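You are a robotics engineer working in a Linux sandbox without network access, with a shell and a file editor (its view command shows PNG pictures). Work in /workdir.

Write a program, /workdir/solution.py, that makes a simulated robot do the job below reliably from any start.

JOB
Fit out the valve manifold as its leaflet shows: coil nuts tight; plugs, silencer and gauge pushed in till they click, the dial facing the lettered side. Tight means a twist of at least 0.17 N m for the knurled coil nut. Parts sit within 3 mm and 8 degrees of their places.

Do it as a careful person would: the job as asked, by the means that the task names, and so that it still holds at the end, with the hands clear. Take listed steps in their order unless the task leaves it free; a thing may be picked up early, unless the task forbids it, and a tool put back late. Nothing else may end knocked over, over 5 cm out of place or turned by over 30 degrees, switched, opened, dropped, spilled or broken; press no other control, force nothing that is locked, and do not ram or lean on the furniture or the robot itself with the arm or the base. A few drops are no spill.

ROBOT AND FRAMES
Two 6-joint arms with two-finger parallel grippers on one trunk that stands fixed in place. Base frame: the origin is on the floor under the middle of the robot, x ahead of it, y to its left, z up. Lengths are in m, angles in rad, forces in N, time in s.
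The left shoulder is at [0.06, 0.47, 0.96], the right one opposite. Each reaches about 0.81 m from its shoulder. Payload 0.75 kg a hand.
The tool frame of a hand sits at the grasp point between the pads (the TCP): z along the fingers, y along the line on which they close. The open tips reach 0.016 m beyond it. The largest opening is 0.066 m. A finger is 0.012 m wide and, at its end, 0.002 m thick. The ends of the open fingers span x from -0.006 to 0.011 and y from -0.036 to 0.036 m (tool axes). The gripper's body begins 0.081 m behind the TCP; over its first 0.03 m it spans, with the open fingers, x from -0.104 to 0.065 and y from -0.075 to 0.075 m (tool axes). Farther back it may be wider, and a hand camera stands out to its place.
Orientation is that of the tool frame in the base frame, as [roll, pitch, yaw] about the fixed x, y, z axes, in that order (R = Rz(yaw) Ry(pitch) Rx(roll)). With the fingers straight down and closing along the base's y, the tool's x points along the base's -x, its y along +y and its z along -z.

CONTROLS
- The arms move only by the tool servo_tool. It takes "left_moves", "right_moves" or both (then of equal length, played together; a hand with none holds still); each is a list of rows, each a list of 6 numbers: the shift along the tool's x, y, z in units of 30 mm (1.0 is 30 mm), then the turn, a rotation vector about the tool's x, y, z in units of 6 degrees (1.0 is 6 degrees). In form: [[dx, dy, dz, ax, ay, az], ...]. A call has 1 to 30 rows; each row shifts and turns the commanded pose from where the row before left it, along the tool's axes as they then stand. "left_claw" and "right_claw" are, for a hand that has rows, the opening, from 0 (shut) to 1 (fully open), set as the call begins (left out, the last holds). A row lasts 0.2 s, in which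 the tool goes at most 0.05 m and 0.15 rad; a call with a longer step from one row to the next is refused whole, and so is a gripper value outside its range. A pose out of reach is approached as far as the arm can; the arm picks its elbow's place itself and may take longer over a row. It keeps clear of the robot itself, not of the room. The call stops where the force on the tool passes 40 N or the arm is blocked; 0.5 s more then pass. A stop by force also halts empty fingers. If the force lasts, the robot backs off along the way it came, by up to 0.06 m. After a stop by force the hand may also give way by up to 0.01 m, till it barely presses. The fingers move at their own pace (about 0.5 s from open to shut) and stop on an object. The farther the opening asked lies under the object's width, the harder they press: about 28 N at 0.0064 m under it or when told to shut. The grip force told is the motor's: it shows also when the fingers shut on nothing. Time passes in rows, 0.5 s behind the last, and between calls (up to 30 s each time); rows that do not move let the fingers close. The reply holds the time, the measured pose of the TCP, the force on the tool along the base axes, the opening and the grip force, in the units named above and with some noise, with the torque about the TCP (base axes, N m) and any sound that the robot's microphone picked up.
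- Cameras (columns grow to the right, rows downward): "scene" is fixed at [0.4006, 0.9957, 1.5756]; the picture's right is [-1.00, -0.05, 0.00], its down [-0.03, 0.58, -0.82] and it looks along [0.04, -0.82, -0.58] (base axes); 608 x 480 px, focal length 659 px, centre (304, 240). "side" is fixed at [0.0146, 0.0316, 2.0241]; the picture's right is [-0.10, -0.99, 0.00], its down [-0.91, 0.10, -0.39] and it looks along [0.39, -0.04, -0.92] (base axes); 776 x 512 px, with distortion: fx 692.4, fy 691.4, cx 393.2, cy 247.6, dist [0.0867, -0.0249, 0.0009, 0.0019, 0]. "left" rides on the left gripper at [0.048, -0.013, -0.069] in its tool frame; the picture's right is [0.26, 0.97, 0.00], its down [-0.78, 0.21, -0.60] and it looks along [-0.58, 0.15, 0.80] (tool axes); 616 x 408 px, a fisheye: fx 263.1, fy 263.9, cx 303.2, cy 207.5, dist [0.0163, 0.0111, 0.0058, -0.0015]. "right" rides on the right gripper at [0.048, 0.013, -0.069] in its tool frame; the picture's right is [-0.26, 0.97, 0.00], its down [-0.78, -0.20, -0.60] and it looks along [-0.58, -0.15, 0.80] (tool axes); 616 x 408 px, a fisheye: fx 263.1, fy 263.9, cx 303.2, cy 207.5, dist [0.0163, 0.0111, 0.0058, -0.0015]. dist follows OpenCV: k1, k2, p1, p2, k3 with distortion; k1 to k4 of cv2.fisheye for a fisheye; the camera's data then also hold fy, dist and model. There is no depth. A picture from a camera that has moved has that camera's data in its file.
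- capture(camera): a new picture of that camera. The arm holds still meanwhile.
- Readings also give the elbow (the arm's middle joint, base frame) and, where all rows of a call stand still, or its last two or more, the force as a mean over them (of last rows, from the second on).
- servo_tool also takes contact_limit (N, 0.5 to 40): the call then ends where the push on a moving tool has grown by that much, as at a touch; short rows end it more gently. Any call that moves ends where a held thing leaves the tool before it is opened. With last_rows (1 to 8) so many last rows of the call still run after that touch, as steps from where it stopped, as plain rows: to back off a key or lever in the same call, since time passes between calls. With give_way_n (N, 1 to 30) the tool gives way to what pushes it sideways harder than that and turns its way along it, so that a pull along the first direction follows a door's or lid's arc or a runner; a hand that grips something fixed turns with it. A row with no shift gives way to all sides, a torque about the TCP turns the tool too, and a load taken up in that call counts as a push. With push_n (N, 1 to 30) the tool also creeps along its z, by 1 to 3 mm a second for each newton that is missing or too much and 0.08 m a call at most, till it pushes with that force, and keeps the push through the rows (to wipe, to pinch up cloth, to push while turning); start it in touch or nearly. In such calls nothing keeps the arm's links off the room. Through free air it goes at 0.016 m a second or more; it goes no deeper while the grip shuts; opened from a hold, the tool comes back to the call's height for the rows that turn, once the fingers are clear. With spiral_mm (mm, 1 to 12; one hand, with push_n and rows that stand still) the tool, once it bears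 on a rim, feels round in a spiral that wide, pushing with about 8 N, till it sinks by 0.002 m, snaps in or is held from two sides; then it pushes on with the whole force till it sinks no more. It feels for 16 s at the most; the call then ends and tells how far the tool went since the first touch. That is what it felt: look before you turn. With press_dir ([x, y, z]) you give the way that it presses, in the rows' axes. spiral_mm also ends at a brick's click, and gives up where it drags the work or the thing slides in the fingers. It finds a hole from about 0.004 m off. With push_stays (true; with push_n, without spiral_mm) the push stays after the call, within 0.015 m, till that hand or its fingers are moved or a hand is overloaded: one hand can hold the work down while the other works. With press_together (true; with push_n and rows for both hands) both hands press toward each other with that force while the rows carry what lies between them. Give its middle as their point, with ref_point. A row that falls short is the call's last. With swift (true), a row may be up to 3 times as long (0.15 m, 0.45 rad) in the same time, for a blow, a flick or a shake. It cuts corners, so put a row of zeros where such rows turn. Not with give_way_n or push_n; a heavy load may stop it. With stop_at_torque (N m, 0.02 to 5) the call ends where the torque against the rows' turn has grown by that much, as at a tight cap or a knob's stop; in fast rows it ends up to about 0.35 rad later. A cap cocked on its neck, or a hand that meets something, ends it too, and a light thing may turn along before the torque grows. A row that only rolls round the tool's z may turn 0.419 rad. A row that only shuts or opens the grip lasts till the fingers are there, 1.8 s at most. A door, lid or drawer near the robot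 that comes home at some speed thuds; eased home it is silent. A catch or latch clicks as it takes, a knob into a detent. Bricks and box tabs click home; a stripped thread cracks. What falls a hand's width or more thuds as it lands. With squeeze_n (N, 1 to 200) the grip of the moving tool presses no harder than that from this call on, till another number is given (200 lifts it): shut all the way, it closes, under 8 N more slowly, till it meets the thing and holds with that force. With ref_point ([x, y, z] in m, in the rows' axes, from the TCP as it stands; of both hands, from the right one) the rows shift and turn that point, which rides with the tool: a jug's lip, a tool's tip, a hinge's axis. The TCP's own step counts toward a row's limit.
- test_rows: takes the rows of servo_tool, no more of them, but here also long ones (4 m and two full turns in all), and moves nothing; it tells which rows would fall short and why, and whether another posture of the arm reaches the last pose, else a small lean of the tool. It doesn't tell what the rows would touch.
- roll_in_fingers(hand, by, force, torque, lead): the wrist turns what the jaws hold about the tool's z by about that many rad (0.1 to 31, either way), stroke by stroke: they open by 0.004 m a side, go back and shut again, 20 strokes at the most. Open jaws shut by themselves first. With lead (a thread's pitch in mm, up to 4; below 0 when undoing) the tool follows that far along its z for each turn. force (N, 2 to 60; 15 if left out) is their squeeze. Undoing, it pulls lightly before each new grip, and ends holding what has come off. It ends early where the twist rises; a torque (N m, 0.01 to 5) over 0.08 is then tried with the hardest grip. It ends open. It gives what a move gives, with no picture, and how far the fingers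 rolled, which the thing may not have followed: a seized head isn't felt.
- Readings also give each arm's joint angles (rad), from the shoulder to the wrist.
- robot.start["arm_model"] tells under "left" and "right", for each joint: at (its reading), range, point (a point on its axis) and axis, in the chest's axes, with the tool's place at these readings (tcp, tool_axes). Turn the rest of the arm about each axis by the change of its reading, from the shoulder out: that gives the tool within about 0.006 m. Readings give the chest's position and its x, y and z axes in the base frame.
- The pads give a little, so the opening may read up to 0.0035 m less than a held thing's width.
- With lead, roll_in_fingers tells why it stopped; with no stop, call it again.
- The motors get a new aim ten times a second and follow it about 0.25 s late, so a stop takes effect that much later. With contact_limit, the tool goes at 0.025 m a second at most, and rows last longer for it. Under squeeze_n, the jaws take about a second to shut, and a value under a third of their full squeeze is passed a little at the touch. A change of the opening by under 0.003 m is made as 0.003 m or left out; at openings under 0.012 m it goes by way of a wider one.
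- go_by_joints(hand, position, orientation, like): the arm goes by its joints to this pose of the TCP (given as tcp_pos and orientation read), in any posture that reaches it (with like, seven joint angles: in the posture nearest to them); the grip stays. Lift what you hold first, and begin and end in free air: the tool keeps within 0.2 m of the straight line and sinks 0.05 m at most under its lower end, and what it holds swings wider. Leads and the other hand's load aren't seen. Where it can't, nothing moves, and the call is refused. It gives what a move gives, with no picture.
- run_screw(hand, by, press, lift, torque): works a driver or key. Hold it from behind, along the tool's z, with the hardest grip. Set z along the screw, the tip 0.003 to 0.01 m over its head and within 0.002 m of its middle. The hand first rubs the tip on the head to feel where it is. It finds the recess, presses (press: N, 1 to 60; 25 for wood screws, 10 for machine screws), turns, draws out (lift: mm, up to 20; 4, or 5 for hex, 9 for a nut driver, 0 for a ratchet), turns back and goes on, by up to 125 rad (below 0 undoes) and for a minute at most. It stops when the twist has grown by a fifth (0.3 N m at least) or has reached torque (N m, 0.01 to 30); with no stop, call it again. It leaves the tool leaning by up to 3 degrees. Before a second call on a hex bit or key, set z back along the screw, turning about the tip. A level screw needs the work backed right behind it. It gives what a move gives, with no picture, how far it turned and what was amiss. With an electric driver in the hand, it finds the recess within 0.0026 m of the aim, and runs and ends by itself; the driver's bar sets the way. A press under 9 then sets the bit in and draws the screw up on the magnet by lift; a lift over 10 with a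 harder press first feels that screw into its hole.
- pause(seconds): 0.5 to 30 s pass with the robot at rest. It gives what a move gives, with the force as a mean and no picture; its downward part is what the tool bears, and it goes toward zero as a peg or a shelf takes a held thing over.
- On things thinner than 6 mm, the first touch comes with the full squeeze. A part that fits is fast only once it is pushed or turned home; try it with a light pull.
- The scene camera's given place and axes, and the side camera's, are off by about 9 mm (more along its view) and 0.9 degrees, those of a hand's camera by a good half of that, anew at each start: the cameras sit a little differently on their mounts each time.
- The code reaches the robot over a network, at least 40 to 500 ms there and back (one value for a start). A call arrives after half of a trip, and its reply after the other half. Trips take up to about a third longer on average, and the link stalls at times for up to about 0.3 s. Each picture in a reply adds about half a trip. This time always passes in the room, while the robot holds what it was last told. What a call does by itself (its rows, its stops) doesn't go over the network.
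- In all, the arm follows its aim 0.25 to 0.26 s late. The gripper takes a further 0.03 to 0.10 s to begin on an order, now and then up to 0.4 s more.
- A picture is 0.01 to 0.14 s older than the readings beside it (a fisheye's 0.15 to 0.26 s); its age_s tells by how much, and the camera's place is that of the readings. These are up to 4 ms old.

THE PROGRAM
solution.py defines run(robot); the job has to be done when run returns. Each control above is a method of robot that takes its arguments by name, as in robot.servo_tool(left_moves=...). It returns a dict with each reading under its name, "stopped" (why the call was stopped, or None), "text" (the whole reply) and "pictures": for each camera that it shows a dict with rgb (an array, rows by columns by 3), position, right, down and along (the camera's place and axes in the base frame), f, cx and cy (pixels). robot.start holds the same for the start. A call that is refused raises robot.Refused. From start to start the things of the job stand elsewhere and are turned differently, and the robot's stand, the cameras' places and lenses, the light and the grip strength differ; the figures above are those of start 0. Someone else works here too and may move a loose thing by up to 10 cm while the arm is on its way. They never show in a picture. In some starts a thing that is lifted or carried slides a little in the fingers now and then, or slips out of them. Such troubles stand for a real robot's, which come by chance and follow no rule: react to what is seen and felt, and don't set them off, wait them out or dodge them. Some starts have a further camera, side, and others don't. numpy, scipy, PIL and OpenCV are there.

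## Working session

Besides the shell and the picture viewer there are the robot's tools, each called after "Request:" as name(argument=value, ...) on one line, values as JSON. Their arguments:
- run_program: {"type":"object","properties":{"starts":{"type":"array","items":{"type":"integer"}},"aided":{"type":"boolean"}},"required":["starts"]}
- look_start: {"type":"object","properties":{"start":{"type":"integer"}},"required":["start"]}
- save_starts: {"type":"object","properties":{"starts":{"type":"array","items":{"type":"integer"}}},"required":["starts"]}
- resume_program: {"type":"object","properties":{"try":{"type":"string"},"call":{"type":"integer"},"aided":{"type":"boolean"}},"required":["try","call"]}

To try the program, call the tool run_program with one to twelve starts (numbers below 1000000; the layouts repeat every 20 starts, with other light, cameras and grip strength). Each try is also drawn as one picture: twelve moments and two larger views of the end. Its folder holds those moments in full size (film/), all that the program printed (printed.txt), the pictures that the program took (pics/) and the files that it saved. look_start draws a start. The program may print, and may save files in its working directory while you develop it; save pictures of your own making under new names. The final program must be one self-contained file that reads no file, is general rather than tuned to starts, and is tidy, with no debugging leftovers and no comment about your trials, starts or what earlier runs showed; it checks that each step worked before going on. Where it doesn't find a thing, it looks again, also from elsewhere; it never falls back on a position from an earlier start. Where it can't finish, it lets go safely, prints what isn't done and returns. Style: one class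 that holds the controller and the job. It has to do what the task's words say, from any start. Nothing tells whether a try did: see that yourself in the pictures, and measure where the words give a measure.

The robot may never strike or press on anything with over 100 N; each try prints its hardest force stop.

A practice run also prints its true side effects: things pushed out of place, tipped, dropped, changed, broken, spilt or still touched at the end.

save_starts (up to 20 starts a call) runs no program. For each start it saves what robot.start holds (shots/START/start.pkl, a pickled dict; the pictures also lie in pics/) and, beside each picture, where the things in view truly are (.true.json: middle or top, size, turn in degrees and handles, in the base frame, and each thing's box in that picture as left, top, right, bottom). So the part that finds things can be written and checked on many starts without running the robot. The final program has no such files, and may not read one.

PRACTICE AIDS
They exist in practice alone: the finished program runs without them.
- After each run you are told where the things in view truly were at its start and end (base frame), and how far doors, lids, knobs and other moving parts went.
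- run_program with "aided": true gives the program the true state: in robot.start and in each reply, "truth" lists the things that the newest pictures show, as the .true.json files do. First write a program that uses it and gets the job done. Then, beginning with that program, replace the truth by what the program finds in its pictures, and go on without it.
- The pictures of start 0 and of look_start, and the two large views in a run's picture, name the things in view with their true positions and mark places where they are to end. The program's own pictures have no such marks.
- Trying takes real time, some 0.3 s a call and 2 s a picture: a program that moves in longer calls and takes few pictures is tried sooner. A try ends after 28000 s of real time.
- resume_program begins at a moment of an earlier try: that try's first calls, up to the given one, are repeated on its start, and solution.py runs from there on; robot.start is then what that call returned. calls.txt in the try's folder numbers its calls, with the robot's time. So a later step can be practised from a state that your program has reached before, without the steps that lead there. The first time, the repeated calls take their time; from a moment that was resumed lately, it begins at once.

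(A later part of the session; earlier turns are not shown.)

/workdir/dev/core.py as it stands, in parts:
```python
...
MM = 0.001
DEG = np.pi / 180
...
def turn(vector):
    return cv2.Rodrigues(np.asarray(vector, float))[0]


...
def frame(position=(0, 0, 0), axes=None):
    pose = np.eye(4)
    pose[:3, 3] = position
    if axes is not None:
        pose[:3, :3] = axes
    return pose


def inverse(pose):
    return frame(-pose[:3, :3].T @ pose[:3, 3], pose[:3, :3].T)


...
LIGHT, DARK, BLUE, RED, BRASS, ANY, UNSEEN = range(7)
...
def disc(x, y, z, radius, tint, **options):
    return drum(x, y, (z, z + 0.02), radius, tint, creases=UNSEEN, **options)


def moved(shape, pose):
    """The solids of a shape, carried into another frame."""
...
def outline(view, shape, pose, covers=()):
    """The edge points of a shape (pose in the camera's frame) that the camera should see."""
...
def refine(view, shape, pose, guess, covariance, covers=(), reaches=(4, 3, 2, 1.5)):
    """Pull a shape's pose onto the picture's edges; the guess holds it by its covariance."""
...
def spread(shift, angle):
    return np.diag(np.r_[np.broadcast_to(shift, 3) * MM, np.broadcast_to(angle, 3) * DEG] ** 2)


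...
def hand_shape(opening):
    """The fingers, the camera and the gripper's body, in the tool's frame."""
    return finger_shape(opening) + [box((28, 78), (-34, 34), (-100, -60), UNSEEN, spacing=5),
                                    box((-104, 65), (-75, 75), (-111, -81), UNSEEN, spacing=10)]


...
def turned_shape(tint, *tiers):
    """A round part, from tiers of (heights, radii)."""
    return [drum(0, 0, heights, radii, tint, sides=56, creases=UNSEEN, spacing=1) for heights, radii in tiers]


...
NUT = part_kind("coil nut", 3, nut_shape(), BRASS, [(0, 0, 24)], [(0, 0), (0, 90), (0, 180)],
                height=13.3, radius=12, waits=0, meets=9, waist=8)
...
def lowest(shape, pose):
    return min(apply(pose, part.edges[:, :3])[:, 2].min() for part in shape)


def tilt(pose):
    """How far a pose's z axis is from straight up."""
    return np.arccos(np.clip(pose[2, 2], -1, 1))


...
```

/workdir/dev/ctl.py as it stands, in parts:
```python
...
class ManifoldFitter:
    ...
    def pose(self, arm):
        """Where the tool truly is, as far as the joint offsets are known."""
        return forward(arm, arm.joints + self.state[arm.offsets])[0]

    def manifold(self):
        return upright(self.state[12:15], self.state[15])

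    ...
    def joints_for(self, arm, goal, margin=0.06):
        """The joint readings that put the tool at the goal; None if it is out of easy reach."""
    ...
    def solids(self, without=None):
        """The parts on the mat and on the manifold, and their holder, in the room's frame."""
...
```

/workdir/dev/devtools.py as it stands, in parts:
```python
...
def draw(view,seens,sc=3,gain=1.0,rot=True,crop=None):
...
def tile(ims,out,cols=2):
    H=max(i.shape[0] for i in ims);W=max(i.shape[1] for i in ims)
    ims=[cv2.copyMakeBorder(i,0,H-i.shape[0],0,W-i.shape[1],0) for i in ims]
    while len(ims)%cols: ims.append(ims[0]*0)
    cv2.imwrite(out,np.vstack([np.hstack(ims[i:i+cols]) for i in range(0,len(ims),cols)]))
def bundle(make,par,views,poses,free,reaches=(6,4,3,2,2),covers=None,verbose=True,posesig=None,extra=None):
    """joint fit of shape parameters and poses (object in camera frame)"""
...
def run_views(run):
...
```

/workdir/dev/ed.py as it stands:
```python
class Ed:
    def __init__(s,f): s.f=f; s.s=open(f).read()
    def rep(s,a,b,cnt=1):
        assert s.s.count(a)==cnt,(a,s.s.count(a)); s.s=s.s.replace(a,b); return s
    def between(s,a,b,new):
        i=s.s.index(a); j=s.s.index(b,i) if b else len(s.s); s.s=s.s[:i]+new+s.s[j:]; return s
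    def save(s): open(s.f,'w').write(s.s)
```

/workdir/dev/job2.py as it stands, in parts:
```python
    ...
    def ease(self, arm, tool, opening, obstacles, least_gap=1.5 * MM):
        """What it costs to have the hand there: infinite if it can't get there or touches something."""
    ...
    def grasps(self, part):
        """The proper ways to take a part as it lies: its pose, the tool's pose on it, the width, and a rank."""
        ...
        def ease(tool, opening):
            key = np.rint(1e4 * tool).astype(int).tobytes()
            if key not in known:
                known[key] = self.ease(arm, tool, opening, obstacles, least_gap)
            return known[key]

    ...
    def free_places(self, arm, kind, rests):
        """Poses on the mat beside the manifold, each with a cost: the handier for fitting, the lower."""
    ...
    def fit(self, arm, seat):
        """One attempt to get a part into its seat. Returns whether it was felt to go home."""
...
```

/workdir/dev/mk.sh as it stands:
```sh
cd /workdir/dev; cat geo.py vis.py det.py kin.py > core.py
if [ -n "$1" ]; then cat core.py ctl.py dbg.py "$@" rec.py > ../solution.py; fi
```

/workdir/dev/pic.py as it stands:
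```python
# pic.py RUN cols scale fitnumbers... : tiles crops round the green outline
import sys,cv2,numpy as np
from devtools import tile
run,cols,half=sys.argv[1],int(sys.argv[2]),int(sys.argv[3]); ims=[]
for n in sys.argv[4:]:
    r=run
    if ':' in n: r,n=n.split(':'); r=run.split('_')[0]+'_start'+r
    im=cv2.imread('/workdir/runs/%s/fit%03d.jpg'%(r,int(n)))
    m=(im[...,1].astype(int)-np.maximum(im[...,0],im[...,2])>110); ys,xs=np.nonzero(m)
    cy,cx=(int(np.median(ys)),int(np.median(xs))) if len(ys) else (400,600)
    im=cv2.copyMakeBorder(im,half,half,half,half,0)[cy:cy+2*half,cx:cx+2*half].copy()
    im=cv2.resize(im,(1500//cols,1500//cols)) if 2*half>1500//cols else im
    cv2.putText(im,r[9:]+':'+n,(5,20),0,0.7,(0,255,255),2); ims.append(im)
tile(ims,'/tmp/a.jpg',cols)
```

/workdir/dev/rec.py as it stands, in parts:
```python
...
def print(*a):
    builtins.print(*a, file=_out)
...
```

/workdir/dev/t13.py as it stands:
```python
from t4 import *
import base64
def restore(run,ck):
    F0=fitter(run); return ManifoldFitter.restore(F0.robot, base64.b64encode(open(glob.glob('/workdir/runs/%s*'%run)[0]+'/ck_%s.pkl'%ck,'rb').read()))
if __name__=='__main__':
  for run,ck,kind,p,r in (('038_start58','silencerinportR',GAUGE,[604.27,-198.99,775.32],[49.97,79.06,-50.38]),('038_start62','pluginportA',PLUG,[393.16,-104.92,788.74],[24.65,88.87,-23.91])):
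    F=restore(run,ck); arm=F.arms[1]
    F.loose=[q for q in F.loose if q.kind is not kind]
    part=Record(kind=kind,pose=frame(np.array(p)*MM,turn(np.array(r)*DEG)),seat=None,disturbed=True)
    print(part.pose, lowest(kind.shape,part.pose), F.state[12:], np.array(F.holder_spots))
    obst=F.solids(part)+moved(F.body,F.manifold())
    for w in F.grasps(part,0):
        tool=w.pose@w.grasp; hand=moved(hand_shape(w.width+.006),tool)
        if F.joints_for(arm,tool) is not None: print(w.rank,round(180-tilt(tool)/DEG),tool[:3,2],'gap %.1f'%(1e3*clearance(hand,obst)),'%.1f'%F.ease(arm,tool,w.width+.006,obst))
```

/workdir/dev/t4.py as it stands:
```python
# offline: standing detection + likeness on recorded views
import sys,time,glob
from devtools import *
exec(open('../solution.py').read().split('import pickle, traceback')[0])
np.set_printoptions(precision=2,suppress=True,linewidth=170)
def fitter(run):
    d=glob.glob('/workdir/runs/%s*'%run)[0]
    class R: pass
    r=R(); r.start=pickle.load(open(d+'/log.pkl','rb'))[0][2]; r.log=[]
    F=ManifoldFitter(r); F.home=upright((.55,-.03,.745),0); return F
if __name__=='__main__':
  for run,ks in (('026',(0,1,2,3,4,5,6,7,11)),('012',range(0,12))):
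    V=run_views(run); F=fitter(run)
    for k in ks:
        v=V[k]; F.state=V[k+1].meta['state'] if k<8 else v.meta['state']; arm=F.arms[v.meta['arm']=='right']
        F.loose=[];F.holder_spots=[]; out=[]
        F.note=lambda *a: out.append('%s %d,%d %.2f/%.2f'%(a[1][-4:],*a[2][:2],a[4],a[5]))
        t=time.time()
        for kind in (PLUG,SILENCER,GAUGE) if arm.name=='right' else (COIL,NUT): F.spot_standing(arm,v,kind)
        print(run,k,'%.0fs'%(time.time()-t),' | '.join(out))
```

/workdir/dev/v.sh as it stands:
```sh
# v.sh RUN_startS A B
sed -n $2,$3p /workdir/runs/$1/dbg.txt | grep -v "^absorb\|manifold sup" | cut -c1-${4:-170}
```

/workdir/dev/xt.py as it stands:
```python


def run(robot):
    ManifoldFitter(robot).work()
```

View /tmp/a.jpg

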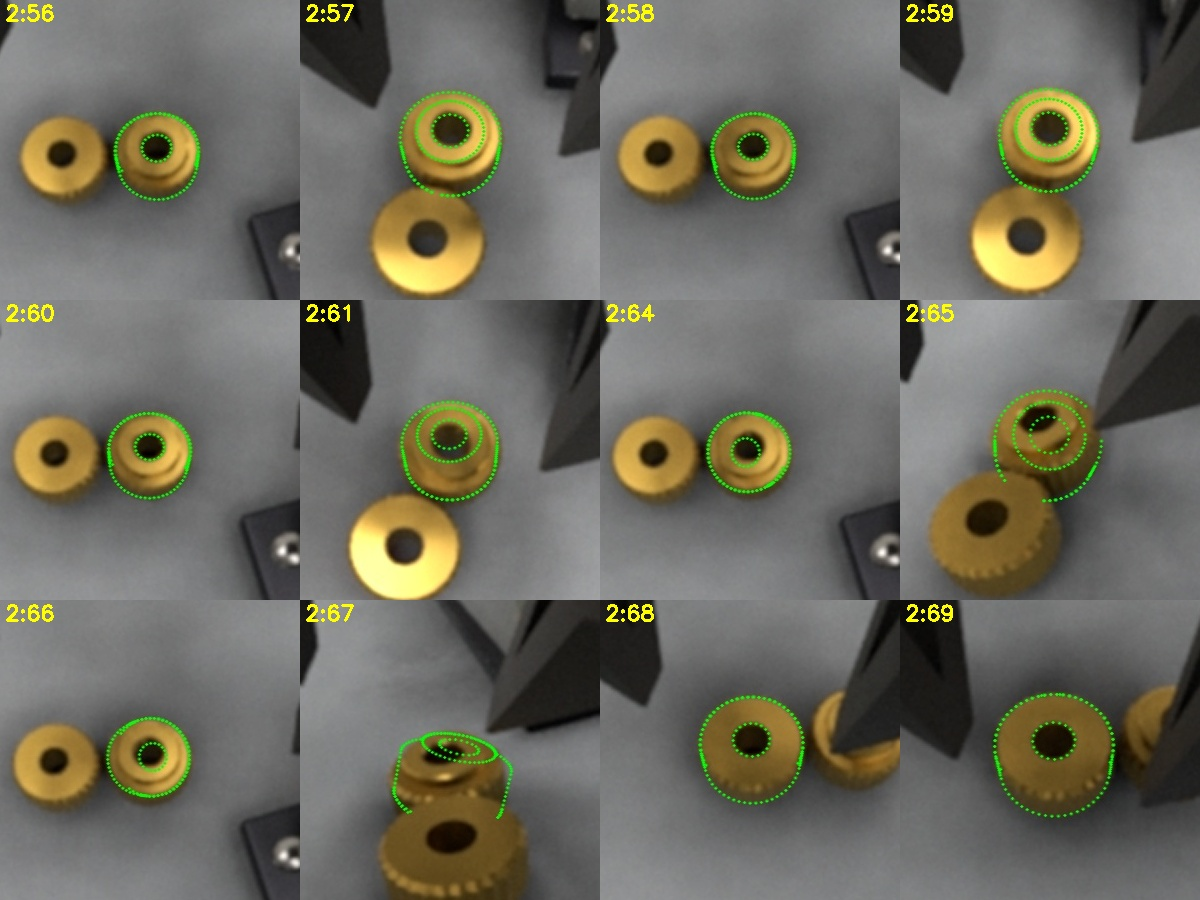

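```bash
cd /workdir; sh dev/v.sh 039_start31 390 660 150 | grep -v "servo\|SEATED\|seated"; echo; sh dev/v.sh 039_start62 498 620 150 | grep -v "servo\|SEATED\|seated"
```

```text
DROP coil nut 0 [487. 194. 810.]
fitting the coil nut 2: the coil nut slipped out of the fingers
fit065 coil nut sup 0.83 0.99 132 [515.55 220.22 745.57] [-0.18  3.13  4.47]
spot coil nut [515.55 220.22 745.57] 3.14 0.83 0.99 132
plan False  136.23 [ 0.01 -0.   -0.01  0.   -0.87  0.  ] [0.52 0.22 0.76]
fit066 coil nut sup 0.6 0.98 182 [512.99 223.5  763.34] [ -60.72 -166.88    1.9 ]
fit067 coil nut sup 0.58 0.96 175 [513.23 222.94 762.33] [ -62.8  -166.31    1.47]
   pick miss [-2.78  1.35 -1.    0.41 -0.16 -0.24]
   pick miss [-2.78  1.35 -1.    0.41 -0.16 -0.24]
fit068 held coil nut sup 0.8 0.98 150 [418.38 273.27 780.96] [ -0.54 -96.19  -0.3 ]
   held change [-2.84 -0.48 -0.45  0.15 -5.72 -0.05]
   at [ 3.15 -1.4   2.1 ]
plan False  96.03 [ 0.01  0.    0.01 -0.   -1.57 -0.  ] [0.42 0.27 0.76]
fit069 coil nut sup 0.75 0.96 140 [418.02 273.5  762.36] [  0.87 -89.22   0.58]
fit070 coil nut sup 0.77 0.99 109 [418.03 273.83 761.19] [  0.7  -90.65   0.41]
   pick miss [-0.03 -0.24 -2.62  0.42  1.17  0.04]
   pick miss [-0.03 -0.24 -2.62  0.42  1.17  0.04]
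fit071 held coil nut sup 0.85 0.72 62 [448.39 300.48 784.69] [-23.4  -87.73 -23.85]
   held change [-2.13  0.08 -1.05  0.01  0.41 -0.  ]
   at [ 0.26 -0.18  0.03]
plan True  4.42 [ 0.   -0.    0.02  0.    3.14  0.  ] [0.49 0.26 0.75]
fit072 coil nut sup 0.98 0.99 132 [491.98 261.27 749.14] [ -0.06  -0.01 -29.21]
fit073 coil nut sup 0.81 1.0 122 [492.   261.3  749.23] [ -0.01  -0.06 -29.37]
   pick miss [ 1.51 -0.18  1.09  0.14  0.6   0.54]
   pick miss [ 1.51 -0.18  1.09  0.14  0.6   0.54]
fit074 held coil nut sup 0.88 1.0 77 [430.62 104.01 854.81] [  0.33   0.03 -46.19]
   held change [ 4.15  0.08 -0.52  0.04  0.46 -0.  ]
   line [ 3.12  0.49 30.95]
   at [-0.08 -0.65 20.74]
fit076 held coil nut sup 0.91 1.0 76 [427.43 102.86 844.55] [  0.37   0.08 -46.32]
   held change [ 0.02  0.01 -0.03  0.02  0.06  0.  ]
   line [ 0.05 -0.99 20.45]
   at [ 0.21 -1.24 17.46]
   at [ 0.21 -0.04  8.17]
   at [-1.66  1.24  7.31]
CHECKPOINT coilnut2 call 293 clock 7930
plan False  94.57 [ 0.01  0.    0.01 -0.   -1.57 -0.  ] [0.45 0.3  0.76]
fit080 coil nut sup 0.69 0.9 139 [444.81 300.8  762.59] [-23.17 -86.88 -23.02]
fit081 coil nut sup 0.83 0.86 109 [444.32 301.03 761.92] [-23.32 -88.82 -23.59]
   pick miss [ 0.67 -0.37 -2.05  0.18  1.9  -0.62]
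   pick miss [ 0.67 -0.37 -2.05  0.18  1.9  -0.62]
fit082 held coil nut sup 0.89 1.0 64 [416.32 269.38 783.71] [-23.61 -87.67 -23.6 ]
   held change [-2.76 -0.04 -1.55  0.06  0.43  0.  ]
   at [2.07 0.24 0.31]
plan False  94.83 [ 0.01  0.    0.01 -0.   -1.57 -0.  ] [0.42 0.27 0.76]
fit083 coil nut sup 0.71 0.96 139 [416.01 271.55 762.3 ] [-23.21 -86.55 -23.88]
fit084 coil nut sup 0.74 1.0 110 [416.25 271.68 761.07] [-24.09 -88.22 -23.83]
   pick miss [ 0.53 -1.29 -1.72  0.1   1.76 -0.2 ]
   pick miss [ 0.53 -1.29 -1.72  0.1   1.76 -0.2 ]
fit085 held coil nut sup 0.92 1.0 63 [448.78 271.69 783.42] [-22.96 -85.95 -23.78]
   held change [-2.9   0.01 -0.74  0.08  2.31  0.01]
   at [-0.75 -1.72 -0.54]
plan False  95.25 [ 0.01  0.    0.01 -0.   -1.57 -0.  ] [0.44 0.27 0.76]
fit086 coil nut sup 0.7 0.97 139 [443.21 269.16 762.52] [-22.87 -87.14 -23.38]
fit087 coil nut sup 0.83 0.99 110 [443.09 269.25 761.11] [-23.5  -88.54 -22.61]
   pick miss [ 0.29 -2.63 -2.23  0.32  1.61 -0.19]
   pick miss [ 0.29 -2.63 -2.23  0.32  1.61 -0.19]
fitting the coil nut 3: the coil nut slipped out of the fingers
fit088 coil nut sup 0.79 0.97 139 [439.36 261.79 763.21] [-50.13 -74.71   9.29]
spot coil nut [439.36 261.79 763.21] 89.84 0.79 0.97 139
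plan False  95.25 [ 0.01  0.    0.01 -0.   -1.57 -0.  ] [0.44 0.26 0.76]
fit089 coil nut sup 0.76 0.96 140 [439.32 261.85 762.68] [-21.97 -87.94 -21.89]
fit090 coil nut sup 0.82 0.99 109 [439.46 261.81 761.35] [-22.13 -88.94 -22.33]
   pick miss [-0.22 -0.71 -3.11  0.27  1.15 -0.15]
   pick miss [-0.46 -0.04  1.18  0.11 -0.12 -0.42]
fitting the coil nut 3: the coil nut slipped out of the fingers
fit091 coil nut sup 0.78 0.96 138 [441.42 268.15 762.59] [-111.09   27.75  112.01]
spot coil nut [441.42 268.15 762.59] 89.53 0.78 0.96 138
plan False  95.33 [ 0.01  0.    0.01  0.   -1.57 -0.  ] [0.44 0.27 0.76]
fit092 coil nut sup 0.74 0.96 138 [441.04 268.13 762.85] [-21.88 -87.44 -22.38]
fit093 coil nut sup 0.85 0.98 114 [440.98 268.23 761.97] [-22.03 -88.56 -22.22]
   pick miss [-0.93 -0.49 -3.73 -0.02  1.    0.19]
   pick miss [ 1.13 -0.59  1.96  0.22  0.08 -0.2 ]
fit094 held coil nut sup 0.94 0.76 64 [418.39 299.73 783.28] [-23.56 -88.2  -23.31]
   held change [-2.7  -0.02 -0.94  0.04  0.25  0.  ]
   at [-0.09 -0.43  0.48]
plan False  94.9 [ 0.01  0.    0.01 -0.   -1.57 -0.  ] [0.42 0.3  0.76]
fit095 coil nut sup 0.74 0.91 137 [414.64 301.19 763.02] [-23.12 -87.24 -23.74]
fit096 coil nut sup 0.75 0.89 110 [414.9  301.03 760.81] [-23.51 -88.42 -23.28]
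   pick miss [-0.33 -1.57 -2.8   0.23  1.06 -0.14]
   pick miss [-0.33 -1.57 -2.8   0.23  1.06 -0.14]
fit097 held coil nut sup 0.89 1.0 63 [446.19 270.65 783.71] [-23.6  -87.44 -23.17]
   held change [-2.33  0.13 -1.1  -0.01  0.67  0.  ]
   at [ 0.07 -1.86 -0.24]
plan False  95.25 [ 0.01  0.    0.01 -0.   -1.57 -0.  ] [0.45 0.27 0.76]
fit098 coil nut sup 0.7 0.96 138 [444.4  269.13 762.83] [-23.58 -87.05 -23.46]
fit099 coil nut sup 0.78 0.99 110 [444.37 269.32 761.79] [-23.66 -88.6  -23.75]
   pick miss [ 0.96 -1.3  -2.07  0.25  1.18  0.14]
   pick miss [ 0.96 -1.3  -2.07  0.25  1.18  0.14]
fit100 held coil nut sup 0.9 0.74 63 [417.19 301.23 785.26] [-23.63 -87.91 -23.66]
   held change [-2.55  0.11 -0.64  0.03  0.41 -0.  ]
   at [ 0.83 -0.06  0.35]
plan False  94.9 [ 0.01  0.    0.01 -0.   -1.57 -0.  ] [0.42 0.3  0.76]
fit101 coil nut sup 0.72 0.91 139 [415.35 301.49 762.48] [-22.55 -87.01 -23.28]
fit102 coil nut sup 0.79 0.87 110 [415.57 301.62 761.44] [-23.3  -88.52 -23.53]
   pick miss [ 0.35 -0.08 -2.58 -0.07  1.71 -1.25]
   pick miss [ 0.35 -0.08 -2.58 -0.07  1.71 -1.25]
fit103 held coil nut sup 0.89 0.99 64 [446.69 270.84 782.44] [-23.71 -87.11 -23.99]
   held change [-2.84 -0.01 -1.31  0.08  0.59  0.01]
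   at [ 1.1  -1.68 -0.38]
FAILED fitting the coil nut 3 doesn't succeed
CHECKPOINT coilnut3 call 385 clock 8202
slide miss [-19.33 169.81   0.09   0.     0.   -20.89]

DROP coil nut 1 [460. 196. 886.]
fitting the coil nut 3: the coil nut slipped out of the fingers
fit080 coil nut sup 0.82 0.98 188 [596.5  217.14 758.86] [-68.84  59.89 -12.28]
spot coil nut [596.5  217.14 758.86] 91.01 0.82 0.98 188
plan False  104.51 [ 0.01 -0.    0.01  0.   -1.4   0.  ] [0.6  0.22 0.76]
fit081 coil nut sup 0.7 0.98 140 [598.3  217.45 761.14] [-103.05  -39.81 -101.97]
fit082 coil nut sup 0.76 0.98 135 [597.6  217.54 758.83] [-101.42  -39.66 -102.88]
   pick miss [ 1.46 -2.03  1.03  0.59 -1.65  0.09]
   pick miss [ 1.46 -2.03  1.03  0.59 -1.65  0.09]
fit083 held coil nut sup 0.69 0.97 88 [414.11 272.48 787.49] [-23.18 -85.51 -23.7 ]
   held change [-0.82 -0.38  0.23  0.05  2.65  0.  ]
   at [1.45 1.24 1.  ]
plan False  95.07 [ 0.01  0.    0.01 -0.   -1.57 -0.  ] [0.42 0.28 0.76]
fit084 coil nut sup 0.73 0.97 139 [416.3  275.99 760.55] [-23.32 -87.15 -23.81]
fit085 coil nut sup 0.74 0.98 123 [415.93 275.98 760.31] [-23.01 -87.09 -23.36]
   pick miss [ 0.69  0.74 -2.49  0.   -0.2   0.5 ]
   pick miss [ 0.69  0.74 -2.49  0.   -0.2   0.5 ]
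fit086 held coil nut sup 0.75 0.96 79 [444.59 274.59 787.4 ] [-23.95 -89.73 -23.05]
   held change [ 0.66 -0.32  0.52  0.05 -1.71  0.01]
   at [ 1.58 -1.36  2.8 ]
plan False  95.36 [ 0.01  0.    0.01 -0.   -1.57 -0.  ] [0.45 0.27 0.76]
fit087 coil nut sup 0.7 0.98 139 [446.14 272.21 760.35] [-24.61 -86.8  -24.65]
fit088 coil nut sup 0.74 0.99 123 [446.05 272.44 759.72] [-23.54 -86.66 -23.78]
   pick miss [-0.66 -0.78 -1.42 -0.17 -0.36  1.78]
   pick miss [-0.66 -0.78 -1.42 -0.17 -0.36  1.78]
fit089 held coil nut sup 0.75 0.81 81 [413.26 305.51 787.24] [-24.06 -89.55 -22.81]
   held change [ 1.17 -0.2   0.62  0.04 -1.89  0.06]
   at [ 1.76 -2.53  2.52]
plan False  95.0 [ 0.01  0.    0.01 -0.   -1.57 -0.  ] [0.42 0.3  0.76]
fit090 coil nut sup 0.79 0.95 139 [417.91 301.19 760.94] [-24.49 -87.1  -24.25]
fit091 coil nut sup 0.75 0.9 123 [417.2  301.47 760.51] [-24.41 -87.26 -24.57]
   pick miss [ 0.65 -0.08 -0.91  0.19  0.21 -0.07]
   pick miss [ 0.65 -0.08 -0.91  0.19  0.21 -0.07]
fit092 held coil nut sup 0.74 0.97 80 [443.56 271.1  786.47] [-24.02 -89.17 -23.19]
   held change [ 0.6  -0.36  0.16  0.09 -1.42 -0.  ]
   at [2.2  1.38 2.82]
plan False  95.36 [ 0.01  0.    0.01 -0.   -1.57 -0.  ] [0.45 0.28 0.76]
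fit093 coil nut sup 0.71 0.97 139 [447.73 274.68 760.66] [-23.87 -87.02 -23.94]
fit094 coil nut sup 0.77 0.99 127 [447.49 274.45 760.38] [-23.55 -87.88 -23.47]
   pick miss [ 0.59  0.44 -2.52 -0.15  0.93  0.97]
   pick miss [ 0.59  0.44 -2.52 -0.15  0.93  0.97]
fit095 held coil nut sup 0.77 0.83 79 [414.74 304.46 784.13] [-24.09 -88.95 -23.29]
   held change [ 0.39 -0.32  0.43  0.06 -1.03  0.01]
   at [ 1.68 -0.17  2.71]
plan False  95.0 [ 0.01  0.    0.01 -0.   -1.57 -0.  ] [0.42 0.3  0.76]
fit096 coil nut sup 0.75 0.94 138 [417.76 304.11 760.92] [-23.34 -87.18 -23.23]
fit097 coil nut sup 0.73 0.91 123 [417.76 304.05 759.67] [-23.28 -87.97 -23.24]
   pick miss [ 0.12  0.51 -0.93  0.07  0.73  0.1 ]
   pick miss [ 0.12  0.51 -0.93  0.07  0.73  0.1 ]
fit098 held coil nut sup 0.75 0.96 79 [445.08 273.58 788.23] [-23.67 -89.06 -23.36]
   held change [ 1.3  -0.4   0.8   0.07 -0.8   0.  ]
   at [0.3  0.05 2.42]
FAILED fitting the coil nut 3 doesn't succeed
CHECKPOINT coilnut3 call 357 clock 8057
```

```bash
cd /workdir/dev; sh mk.sh job1.py job2.py xt.py; cat > t15.py <<'E'
from t13 import *
F=restore('039_start31','coilnut2'); arm=F.arms[0]
part=[p for p in F.loose if p.kind is NUT][0]; print(part.pose, F.state[12:])
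obst=F.solids(part)+moved(F.body,F.manifold())
aside=F.free_places(arm,NUT,NUT.rests[:1])
for w in F.grasps(part):
    tool=w.pose@w.grasp; e=F.ease(arm,tool,w.width+.014,obst)
    ends=[(F.ease(arm,p@w.grasp,w.width+.008,obst),round(180-tilt(p@w.grasp)/DEG),F.joints_for(arm,p@w.grasp) is not None,1000*(lowest(hand_shape(.032)[-2:],p@w.grasp)-F.state[14]),1000*(lowest(hand_shape(.032)[:1],p@w.grasp)-F.state[14])) for p,c in aside]
    print(round(180-tilt(tool)/DEG),tool[:3,2],tool[:3,0],F.joints_for(arm,tool) is not None,'%.1f'%e,'%.1f'%(1000*(lowest(hand_shape(.032)[-2:],tool)-F.state[14])),np.array(min(ends,key=lambda e:(e[0],not e[2]))))
E
python3 t15.py
```

```text
[[-0.    0.5  -0.87  0.45]
 [-0.    0.87  0.5   0.3 ]
 [ 1.    0.    0.    0.76]
 [ 0.    0.    0.    1.  ]] [ 0.41  0.1   0.75 -0.02]
50 [-0.66  0.38 -0.64] [-0.56  0.32  0.77] False inf -8.0 [    inf  140.      0.   -152.73  -46.01]
40 [-0.56  0.32 -0.77] [-0.66  0.38  0.64] True 10.6 16.2 [    inf  130.      0.   -150.43  -42.44]
30 [-0.43  0.25 -0.87] [-0.75  0.43  0.5 ] True 8.0 40.3 [    inf  120.      0.   -143.33  -37.33]
20 [-0.3   0.17 -0.94] [-0.81  0.47  0.34] True 5.4 63.6 [    inf  110.      0.   -131.62  -30.85]
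10 [-0.15  0.09 -0.98] [-0.85  0.49  0.17] True 2.7 85.3 [    inf  100.      0.   -115.67  -23.18]
0 [ 0.  0. -1.] [-0.87  0.5   0.  ] True 0.1 83.7 [   inf  90.     1.   -95.96 -14.56]
10 [ 0.15 -0.09 -0.98] [-0.85  0.49 -0.17] True 2.9 69.1 [   inf  80.     1.   -78.3   -5.26]
20 [ 0.3  -0.17 -0.94] [-0.81  0.47 -0.34] True 8.8 52.7 [   inf  70.     1.   -58.02   4.36]
30 [ 0.43 -0.25 -0.87] [-0.75  0.43 -0.5 ] False inf 35.1 [   inf  60.     1.   -35.73   3.72]
40 [ 0.56 -0.32 -0.77] [-0.66  0.38 -0.64] False inf 16.9 [   inf  50.     1.   -12.11   3.22]
50 [ 0.66 -0.38 -0.64] [-0.56  0.32 -0.77] False inf -0.9 [11.28 40.    1.   12.13  2.86]
50 [ 0.66 -0.38 -0.64] [ 0.56 -0.32  0.77] False inf -8.0 [13.81 40.    1.   12.75 -0.8 ]
40 [ 0.56 -0.32 -0.77] [ 0.66 -0.38  0.64] False inf 16.2 [  inf 50.    1.   -5.69 -1.15]
30 [ 0.43 -0.25 -0.87] [ 0.75 -0.43  0.5 ] False inf 40.3 [   inf  60.     1.   -23.71  -1.21]
20 [ 0.3  -0.17 -0.94] [ 0.81 -0.47  0.34] True 11.8 63.6 [   inf  70.     1.   -40.77  -1.  ]
10 [ 0.15 -0.09 -0.98] [ 0.85 -0.49  0.17] True 20.5 85.3 [   inf  80.     1.   -56.34  -1.71]
0 [ 0.  0. -1.] [ 0.87 -0.5   0.  ] False inf 83.7 [   inf  90.     1.   -69.96 -10.96]
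10 [-0.15  0.09 -0.98] [ 0.85 -0.49 -0.17] False inf 69.1 [   inf 100.     0.   -88.15 -19.63]
20 [-0.3   0.17 -0.94] [ 0.81 -0.47 -0.34] False inf 52.7 [    inf  110.      0.   -103.43  -27.46]
30 [-0.43  0.25 -0.87] [ 0.75 -0.43 -0.5 ] False inf 35.1 [    inf  120.      0.   -115.31  -34.21]
40 [-0.56  0.32 -0.77] [ 0.66 -0.38 -0.64] False inf 16.9 [    inf  130.      0.   -123.45  -39.68]
50 [-0.66  0.38 -0.64] [ 0.56 -0.32 -0.77] False inf -0.9 [    inf  140.      0.   -127.66  -43.7 ]
```

```bash
cd /workdir/dev; python3 pic.py 039_start31 4 110 65 66 67 68 69 70 88 89 91 62:80 62:81 62:82 62:83 62:84 62:85 2:57; python3 -c "
import cv2; im=cv2.imread('/tmp/a.jpg'); cv2.imwrite('/tmp/a.jpg',cv2.resize(im,None,fx=1.5,fy=1.5,interpolation=cv2.INTER_CUBIC))"
```

```text
(no output)
```

View /tmp/a.jpg

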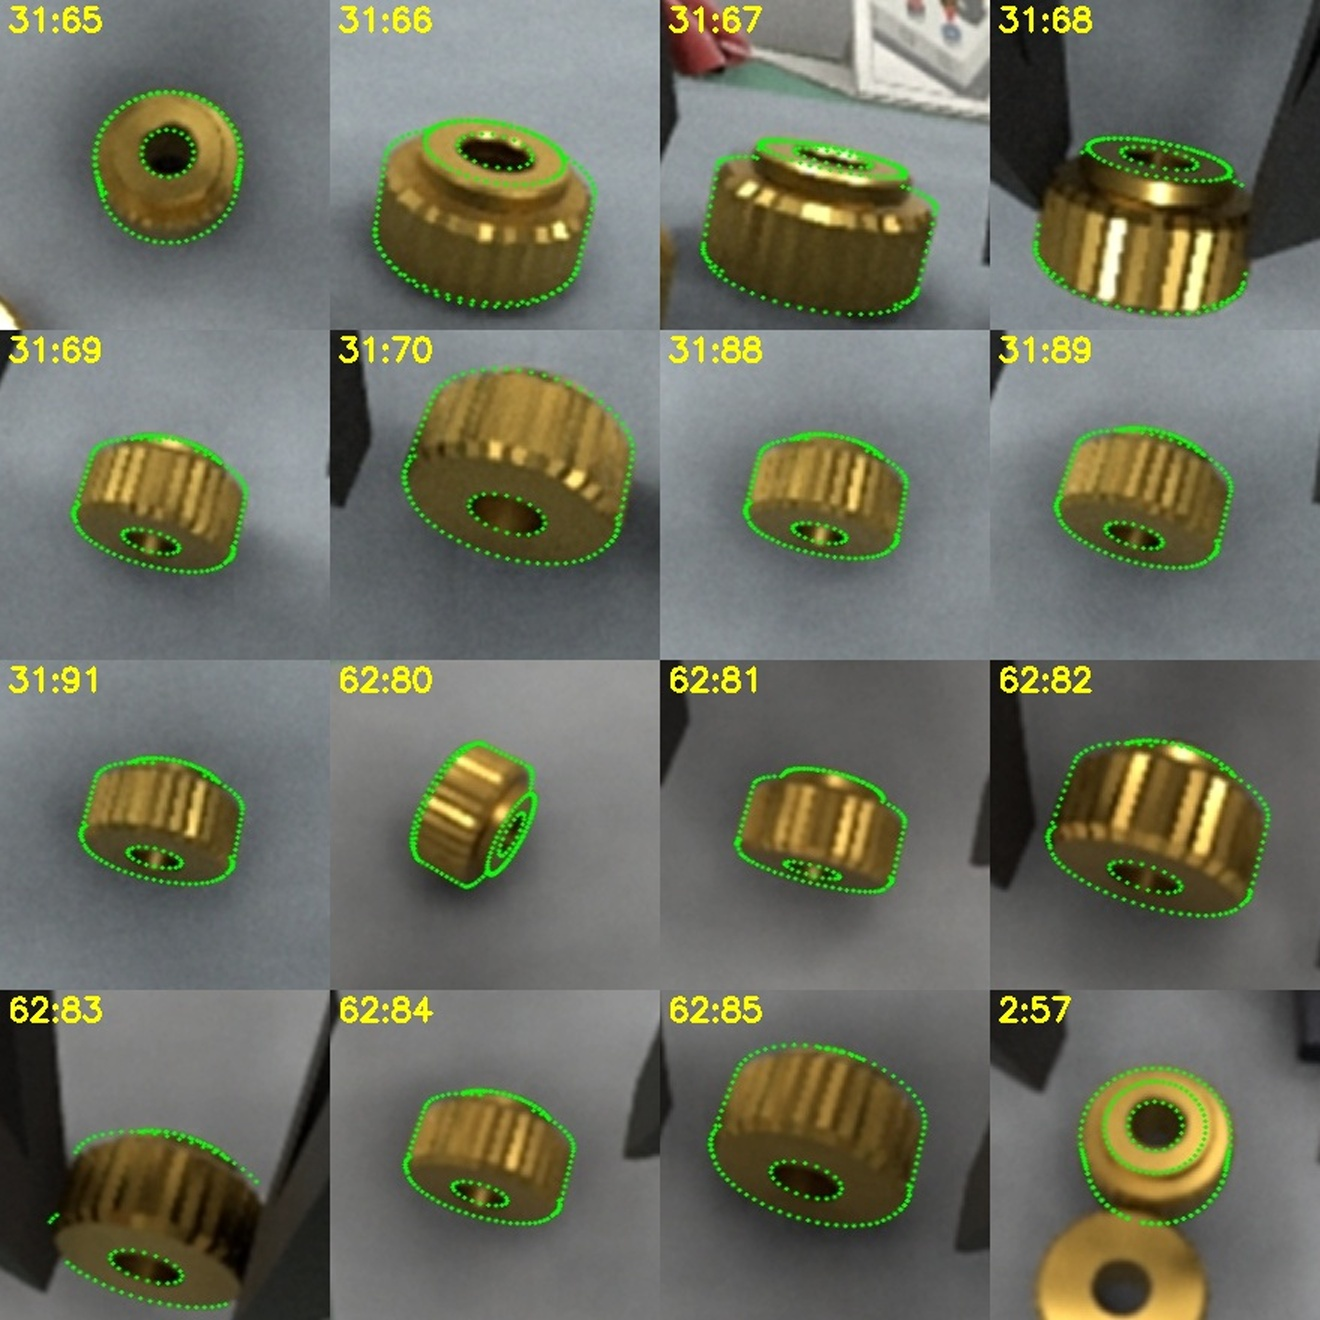

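```bash
cd /workdir/dev; cat >> devtools.py <<'E'
def run_fits(run):
    """fit number -> (name, world pose, view)"""
    import glob,re
    d=glob.glob('/workdir/runs/%s*'%run)[0]; V=run_views(run); out={}; call=0
    for l in open(d+'/dbg.txt'):
        m=re.match(r' #(\d+)\[',l)
        if m: call=int(m.group(1))
        m=re.match(r'fit(\d+) (.*) sup (\S+) .*\[(.*)\] \[(.*)\]',l)
        if m:
            v=[v for v in V if v.meta['i']>call][0]
            out[int(m.group(1))]=(m.group(2),frame(np.array(m.group(4).split(),float)*MM,turn(np.array(m.group(5).split(),float)*DEG)),v)
    return out
E
cat > t16.py <<'E'
from devtools import *
views=[];poses=[];cov=[]
for run,ns in (('039_start31',(66,67,69,70,72,73,80,81,84,88,89,91)),('039_start62',(80,81,82,84,85)),('039_start2',(57,68,69))):
    F=run_fits(run)
    for n in ns:
        _,p,v=F[n]; views.append(v); poses.append(inverse(v.pose)@p); cov.append(v.covers)
def make(p):
    T=[((0,p['a']),(p['r0'],p['r1'])),((p['a'],p['b']),p['r1']),((p['b'],p['c']),(p['r2'],12)),((p['c'],p['d']),12),((p['d'],p['h']),(12,p['r3']))]
    return turned_shape(BRASS,*T)+[disc(0,0,-0.02,p['r0'],ANY,sides=48),disc(0,0,-0.04,p['q'],DARK,sides=20),disc(0,0,p['h'],p['q'],DARK,sides=20)]
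par=dict(a=0.8,r0=8,r1=8.8,b=2.9,r2=11.2,c=3.9,d=12.3,h=13.3,r3=11.3,q=4.3)
par,poses=bundle(make,par,views,poses,list(par),reaches=(4,3,3,2,2,1.5,1.5),covers=cov,posesig=(.003,.003,.003,.05,.05,.05))
sh=make(par)
ims=[draw(v,[outline(v,sh,T,c)],sc=4,gain=1.3,crop=8) for v,T,c in zip(views,poses,cov)]
tile([cv2.resize(i,None,fx=280/max(i.shape),fy=280/max(i.shape)) for i in ims],'/tmp/a.jpg',5)
print([round(refine(v,sh,T,T,spread(3,3),c).support,2) for v,T,c in zip(views,poses,cov)])
print([round(refine(v,NUT.shape,T,T,spread(3,3),c).support,2) for v,T,c in zip(views,poses,cov)])
print(np.array([(v.pose@T)[:3,3]*1000-[0,0,v.meta['state'][14]*1000] for v,T in zip(views,poses)])[:,2])
E
python3 t16.py
```

```text
[[0.26 0.34 0.25 0.28 0.26 0.28 0.22 0.26 0.3  0.22 0.24 0.23 0.33 0.24 0.27 0.26 0.24  nan 0.24  nan]
 [0.97 0.93 0.96 0.97 0.96 0.9  0.92 0.96 0.96 0.93 0.94 0.92 0.93 0.92 0.96 0.92 0.93 0.   0.94 0.  ]]
{'a': -0.2, 'r0': 8.44, 'r1': 8.23, 'b': -0.21, 'r2': 8.08, 'c': 3.92, 'd': 11.95, 'h': 13.29, 'r3': 10.6, 'q': 4.14}
[0.94, 0.89, 0.94, 0.97, 0.96, 0.86, 0.91, 0.95, 0.94, 0.92, 0.92, 0.91, 0.88, 0.88, 0.93, 0.88, 0.93, 0.0, 0.93, 0.0]
[0.69, 0.63, 0.76, 0.78, 0.97, 0.84, 0.69, 0.83, 0.77, 0.79, 0.77, 0.77, 0.77, 0.7, 0.75, 0.73, 0.74, 0.0, 0.93, 0.0]
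[ 16.03  15.33  15.55  15.13   3.46   3.85  16.25  15.57  15.46  16.2   15.64  15.86  13.16  14.46  12.65  14.41  14.21   0.83 100.34   0.17]/workdir/dev/devtools.py:44: RuntimeWarning: invalid value encountered in scalar divide
  H+=J.T@(J*w[:,None]); g+=J.T@(w*off); rs.append((np.sqrt((w*off**2).sum()/w.sum()),np.mean((w>0.1)&(abs(off)<1))))
```

View /tmp/a.jpg

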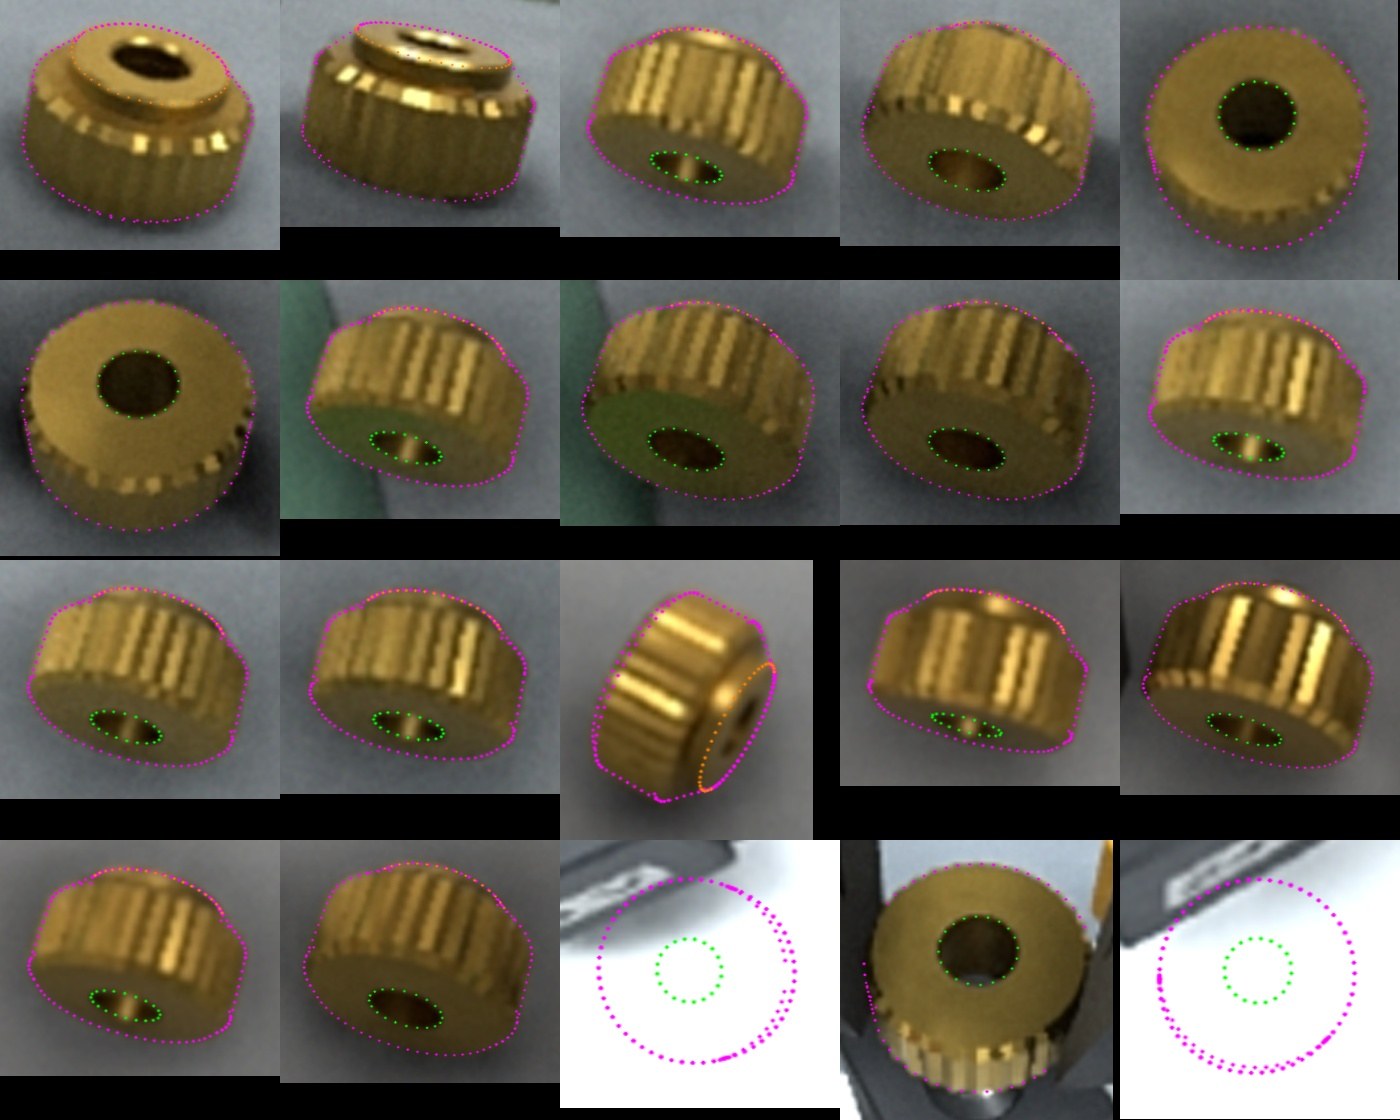

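```bash
cd /workdir/dev; sed -i "s#glob.glob('/workdir/runs/%s\*'%run)\[0\]#sorted(glob.glob('/workdir/runs/%s*'%run))[0]#g" devtools.py t4.py t13.py; python3 - <<'E'
from ed import Ed
e=Ed('t16.py')
e.rep("T=[((0,p['a']),(p['r0'],p['r1'])),((p['a'],p['b']),p['r1']),((p['b'],p['c']),(p['r2'],12))","T=[((0,p['b']),p['r0']),((p['b'],p['c']),(p['r3'],12))")
e.rep("a=0.8,r0=8,r1=8.8,b=2.9,r2=11.2,c=3.9,d=12.3,h=13.3,r3=11.3","r0=8.4,b=2.6,c=3.9,d=12,h=13.3,r3=10.6").save()
E
python3 t16.py
```

```text
[[0.29 0.39 0.26 0.31 0.26 0.28 0.24 0.29 0.34 0.24 0.24 0.26 0.34 0.29 0.31 0.25 0.25 0.33 0.25 0.32]
 [0.95 0.88 0.95 0.93 0.96 0.9  0.89 0.93 0.92 0.92 0.93 0.91 0.9  0.89 0.94 0.88 0.9  0.76 0.93 0.94]]
{'r0': 8.42, 'b': 2.22, 'c': 3.98, 'd': 12.06, 'h': 13.38, 'r3': 10.41, 'q': 4.12}
[0.9, 0.77, 0.93, 0.91, 0.96, 0.87, 0.88, 0.91, 0.88, 0.9, 0.92, 0.89, 0.86, 0.84, 0.92, 0.88, 0.9, 0.72, 0.92, 0.9]
[0.69, 0.59, 0.76, 0.78, 0.97, 0.84, 0.69, 0.83, 0.74, 0.78, 0.76, 0.74, 0.77, 0.7, 0.75, 0.72, 0.74, 0.57, 0.95, 0.98]
[15.97 15.32 15.59 14.92  3.33  3.71 16.08 15.37 15.32 16.19 15.64 15.8  13.41 14.51 12.49 14.46 14.07 12.16  0.52  0.82]
```

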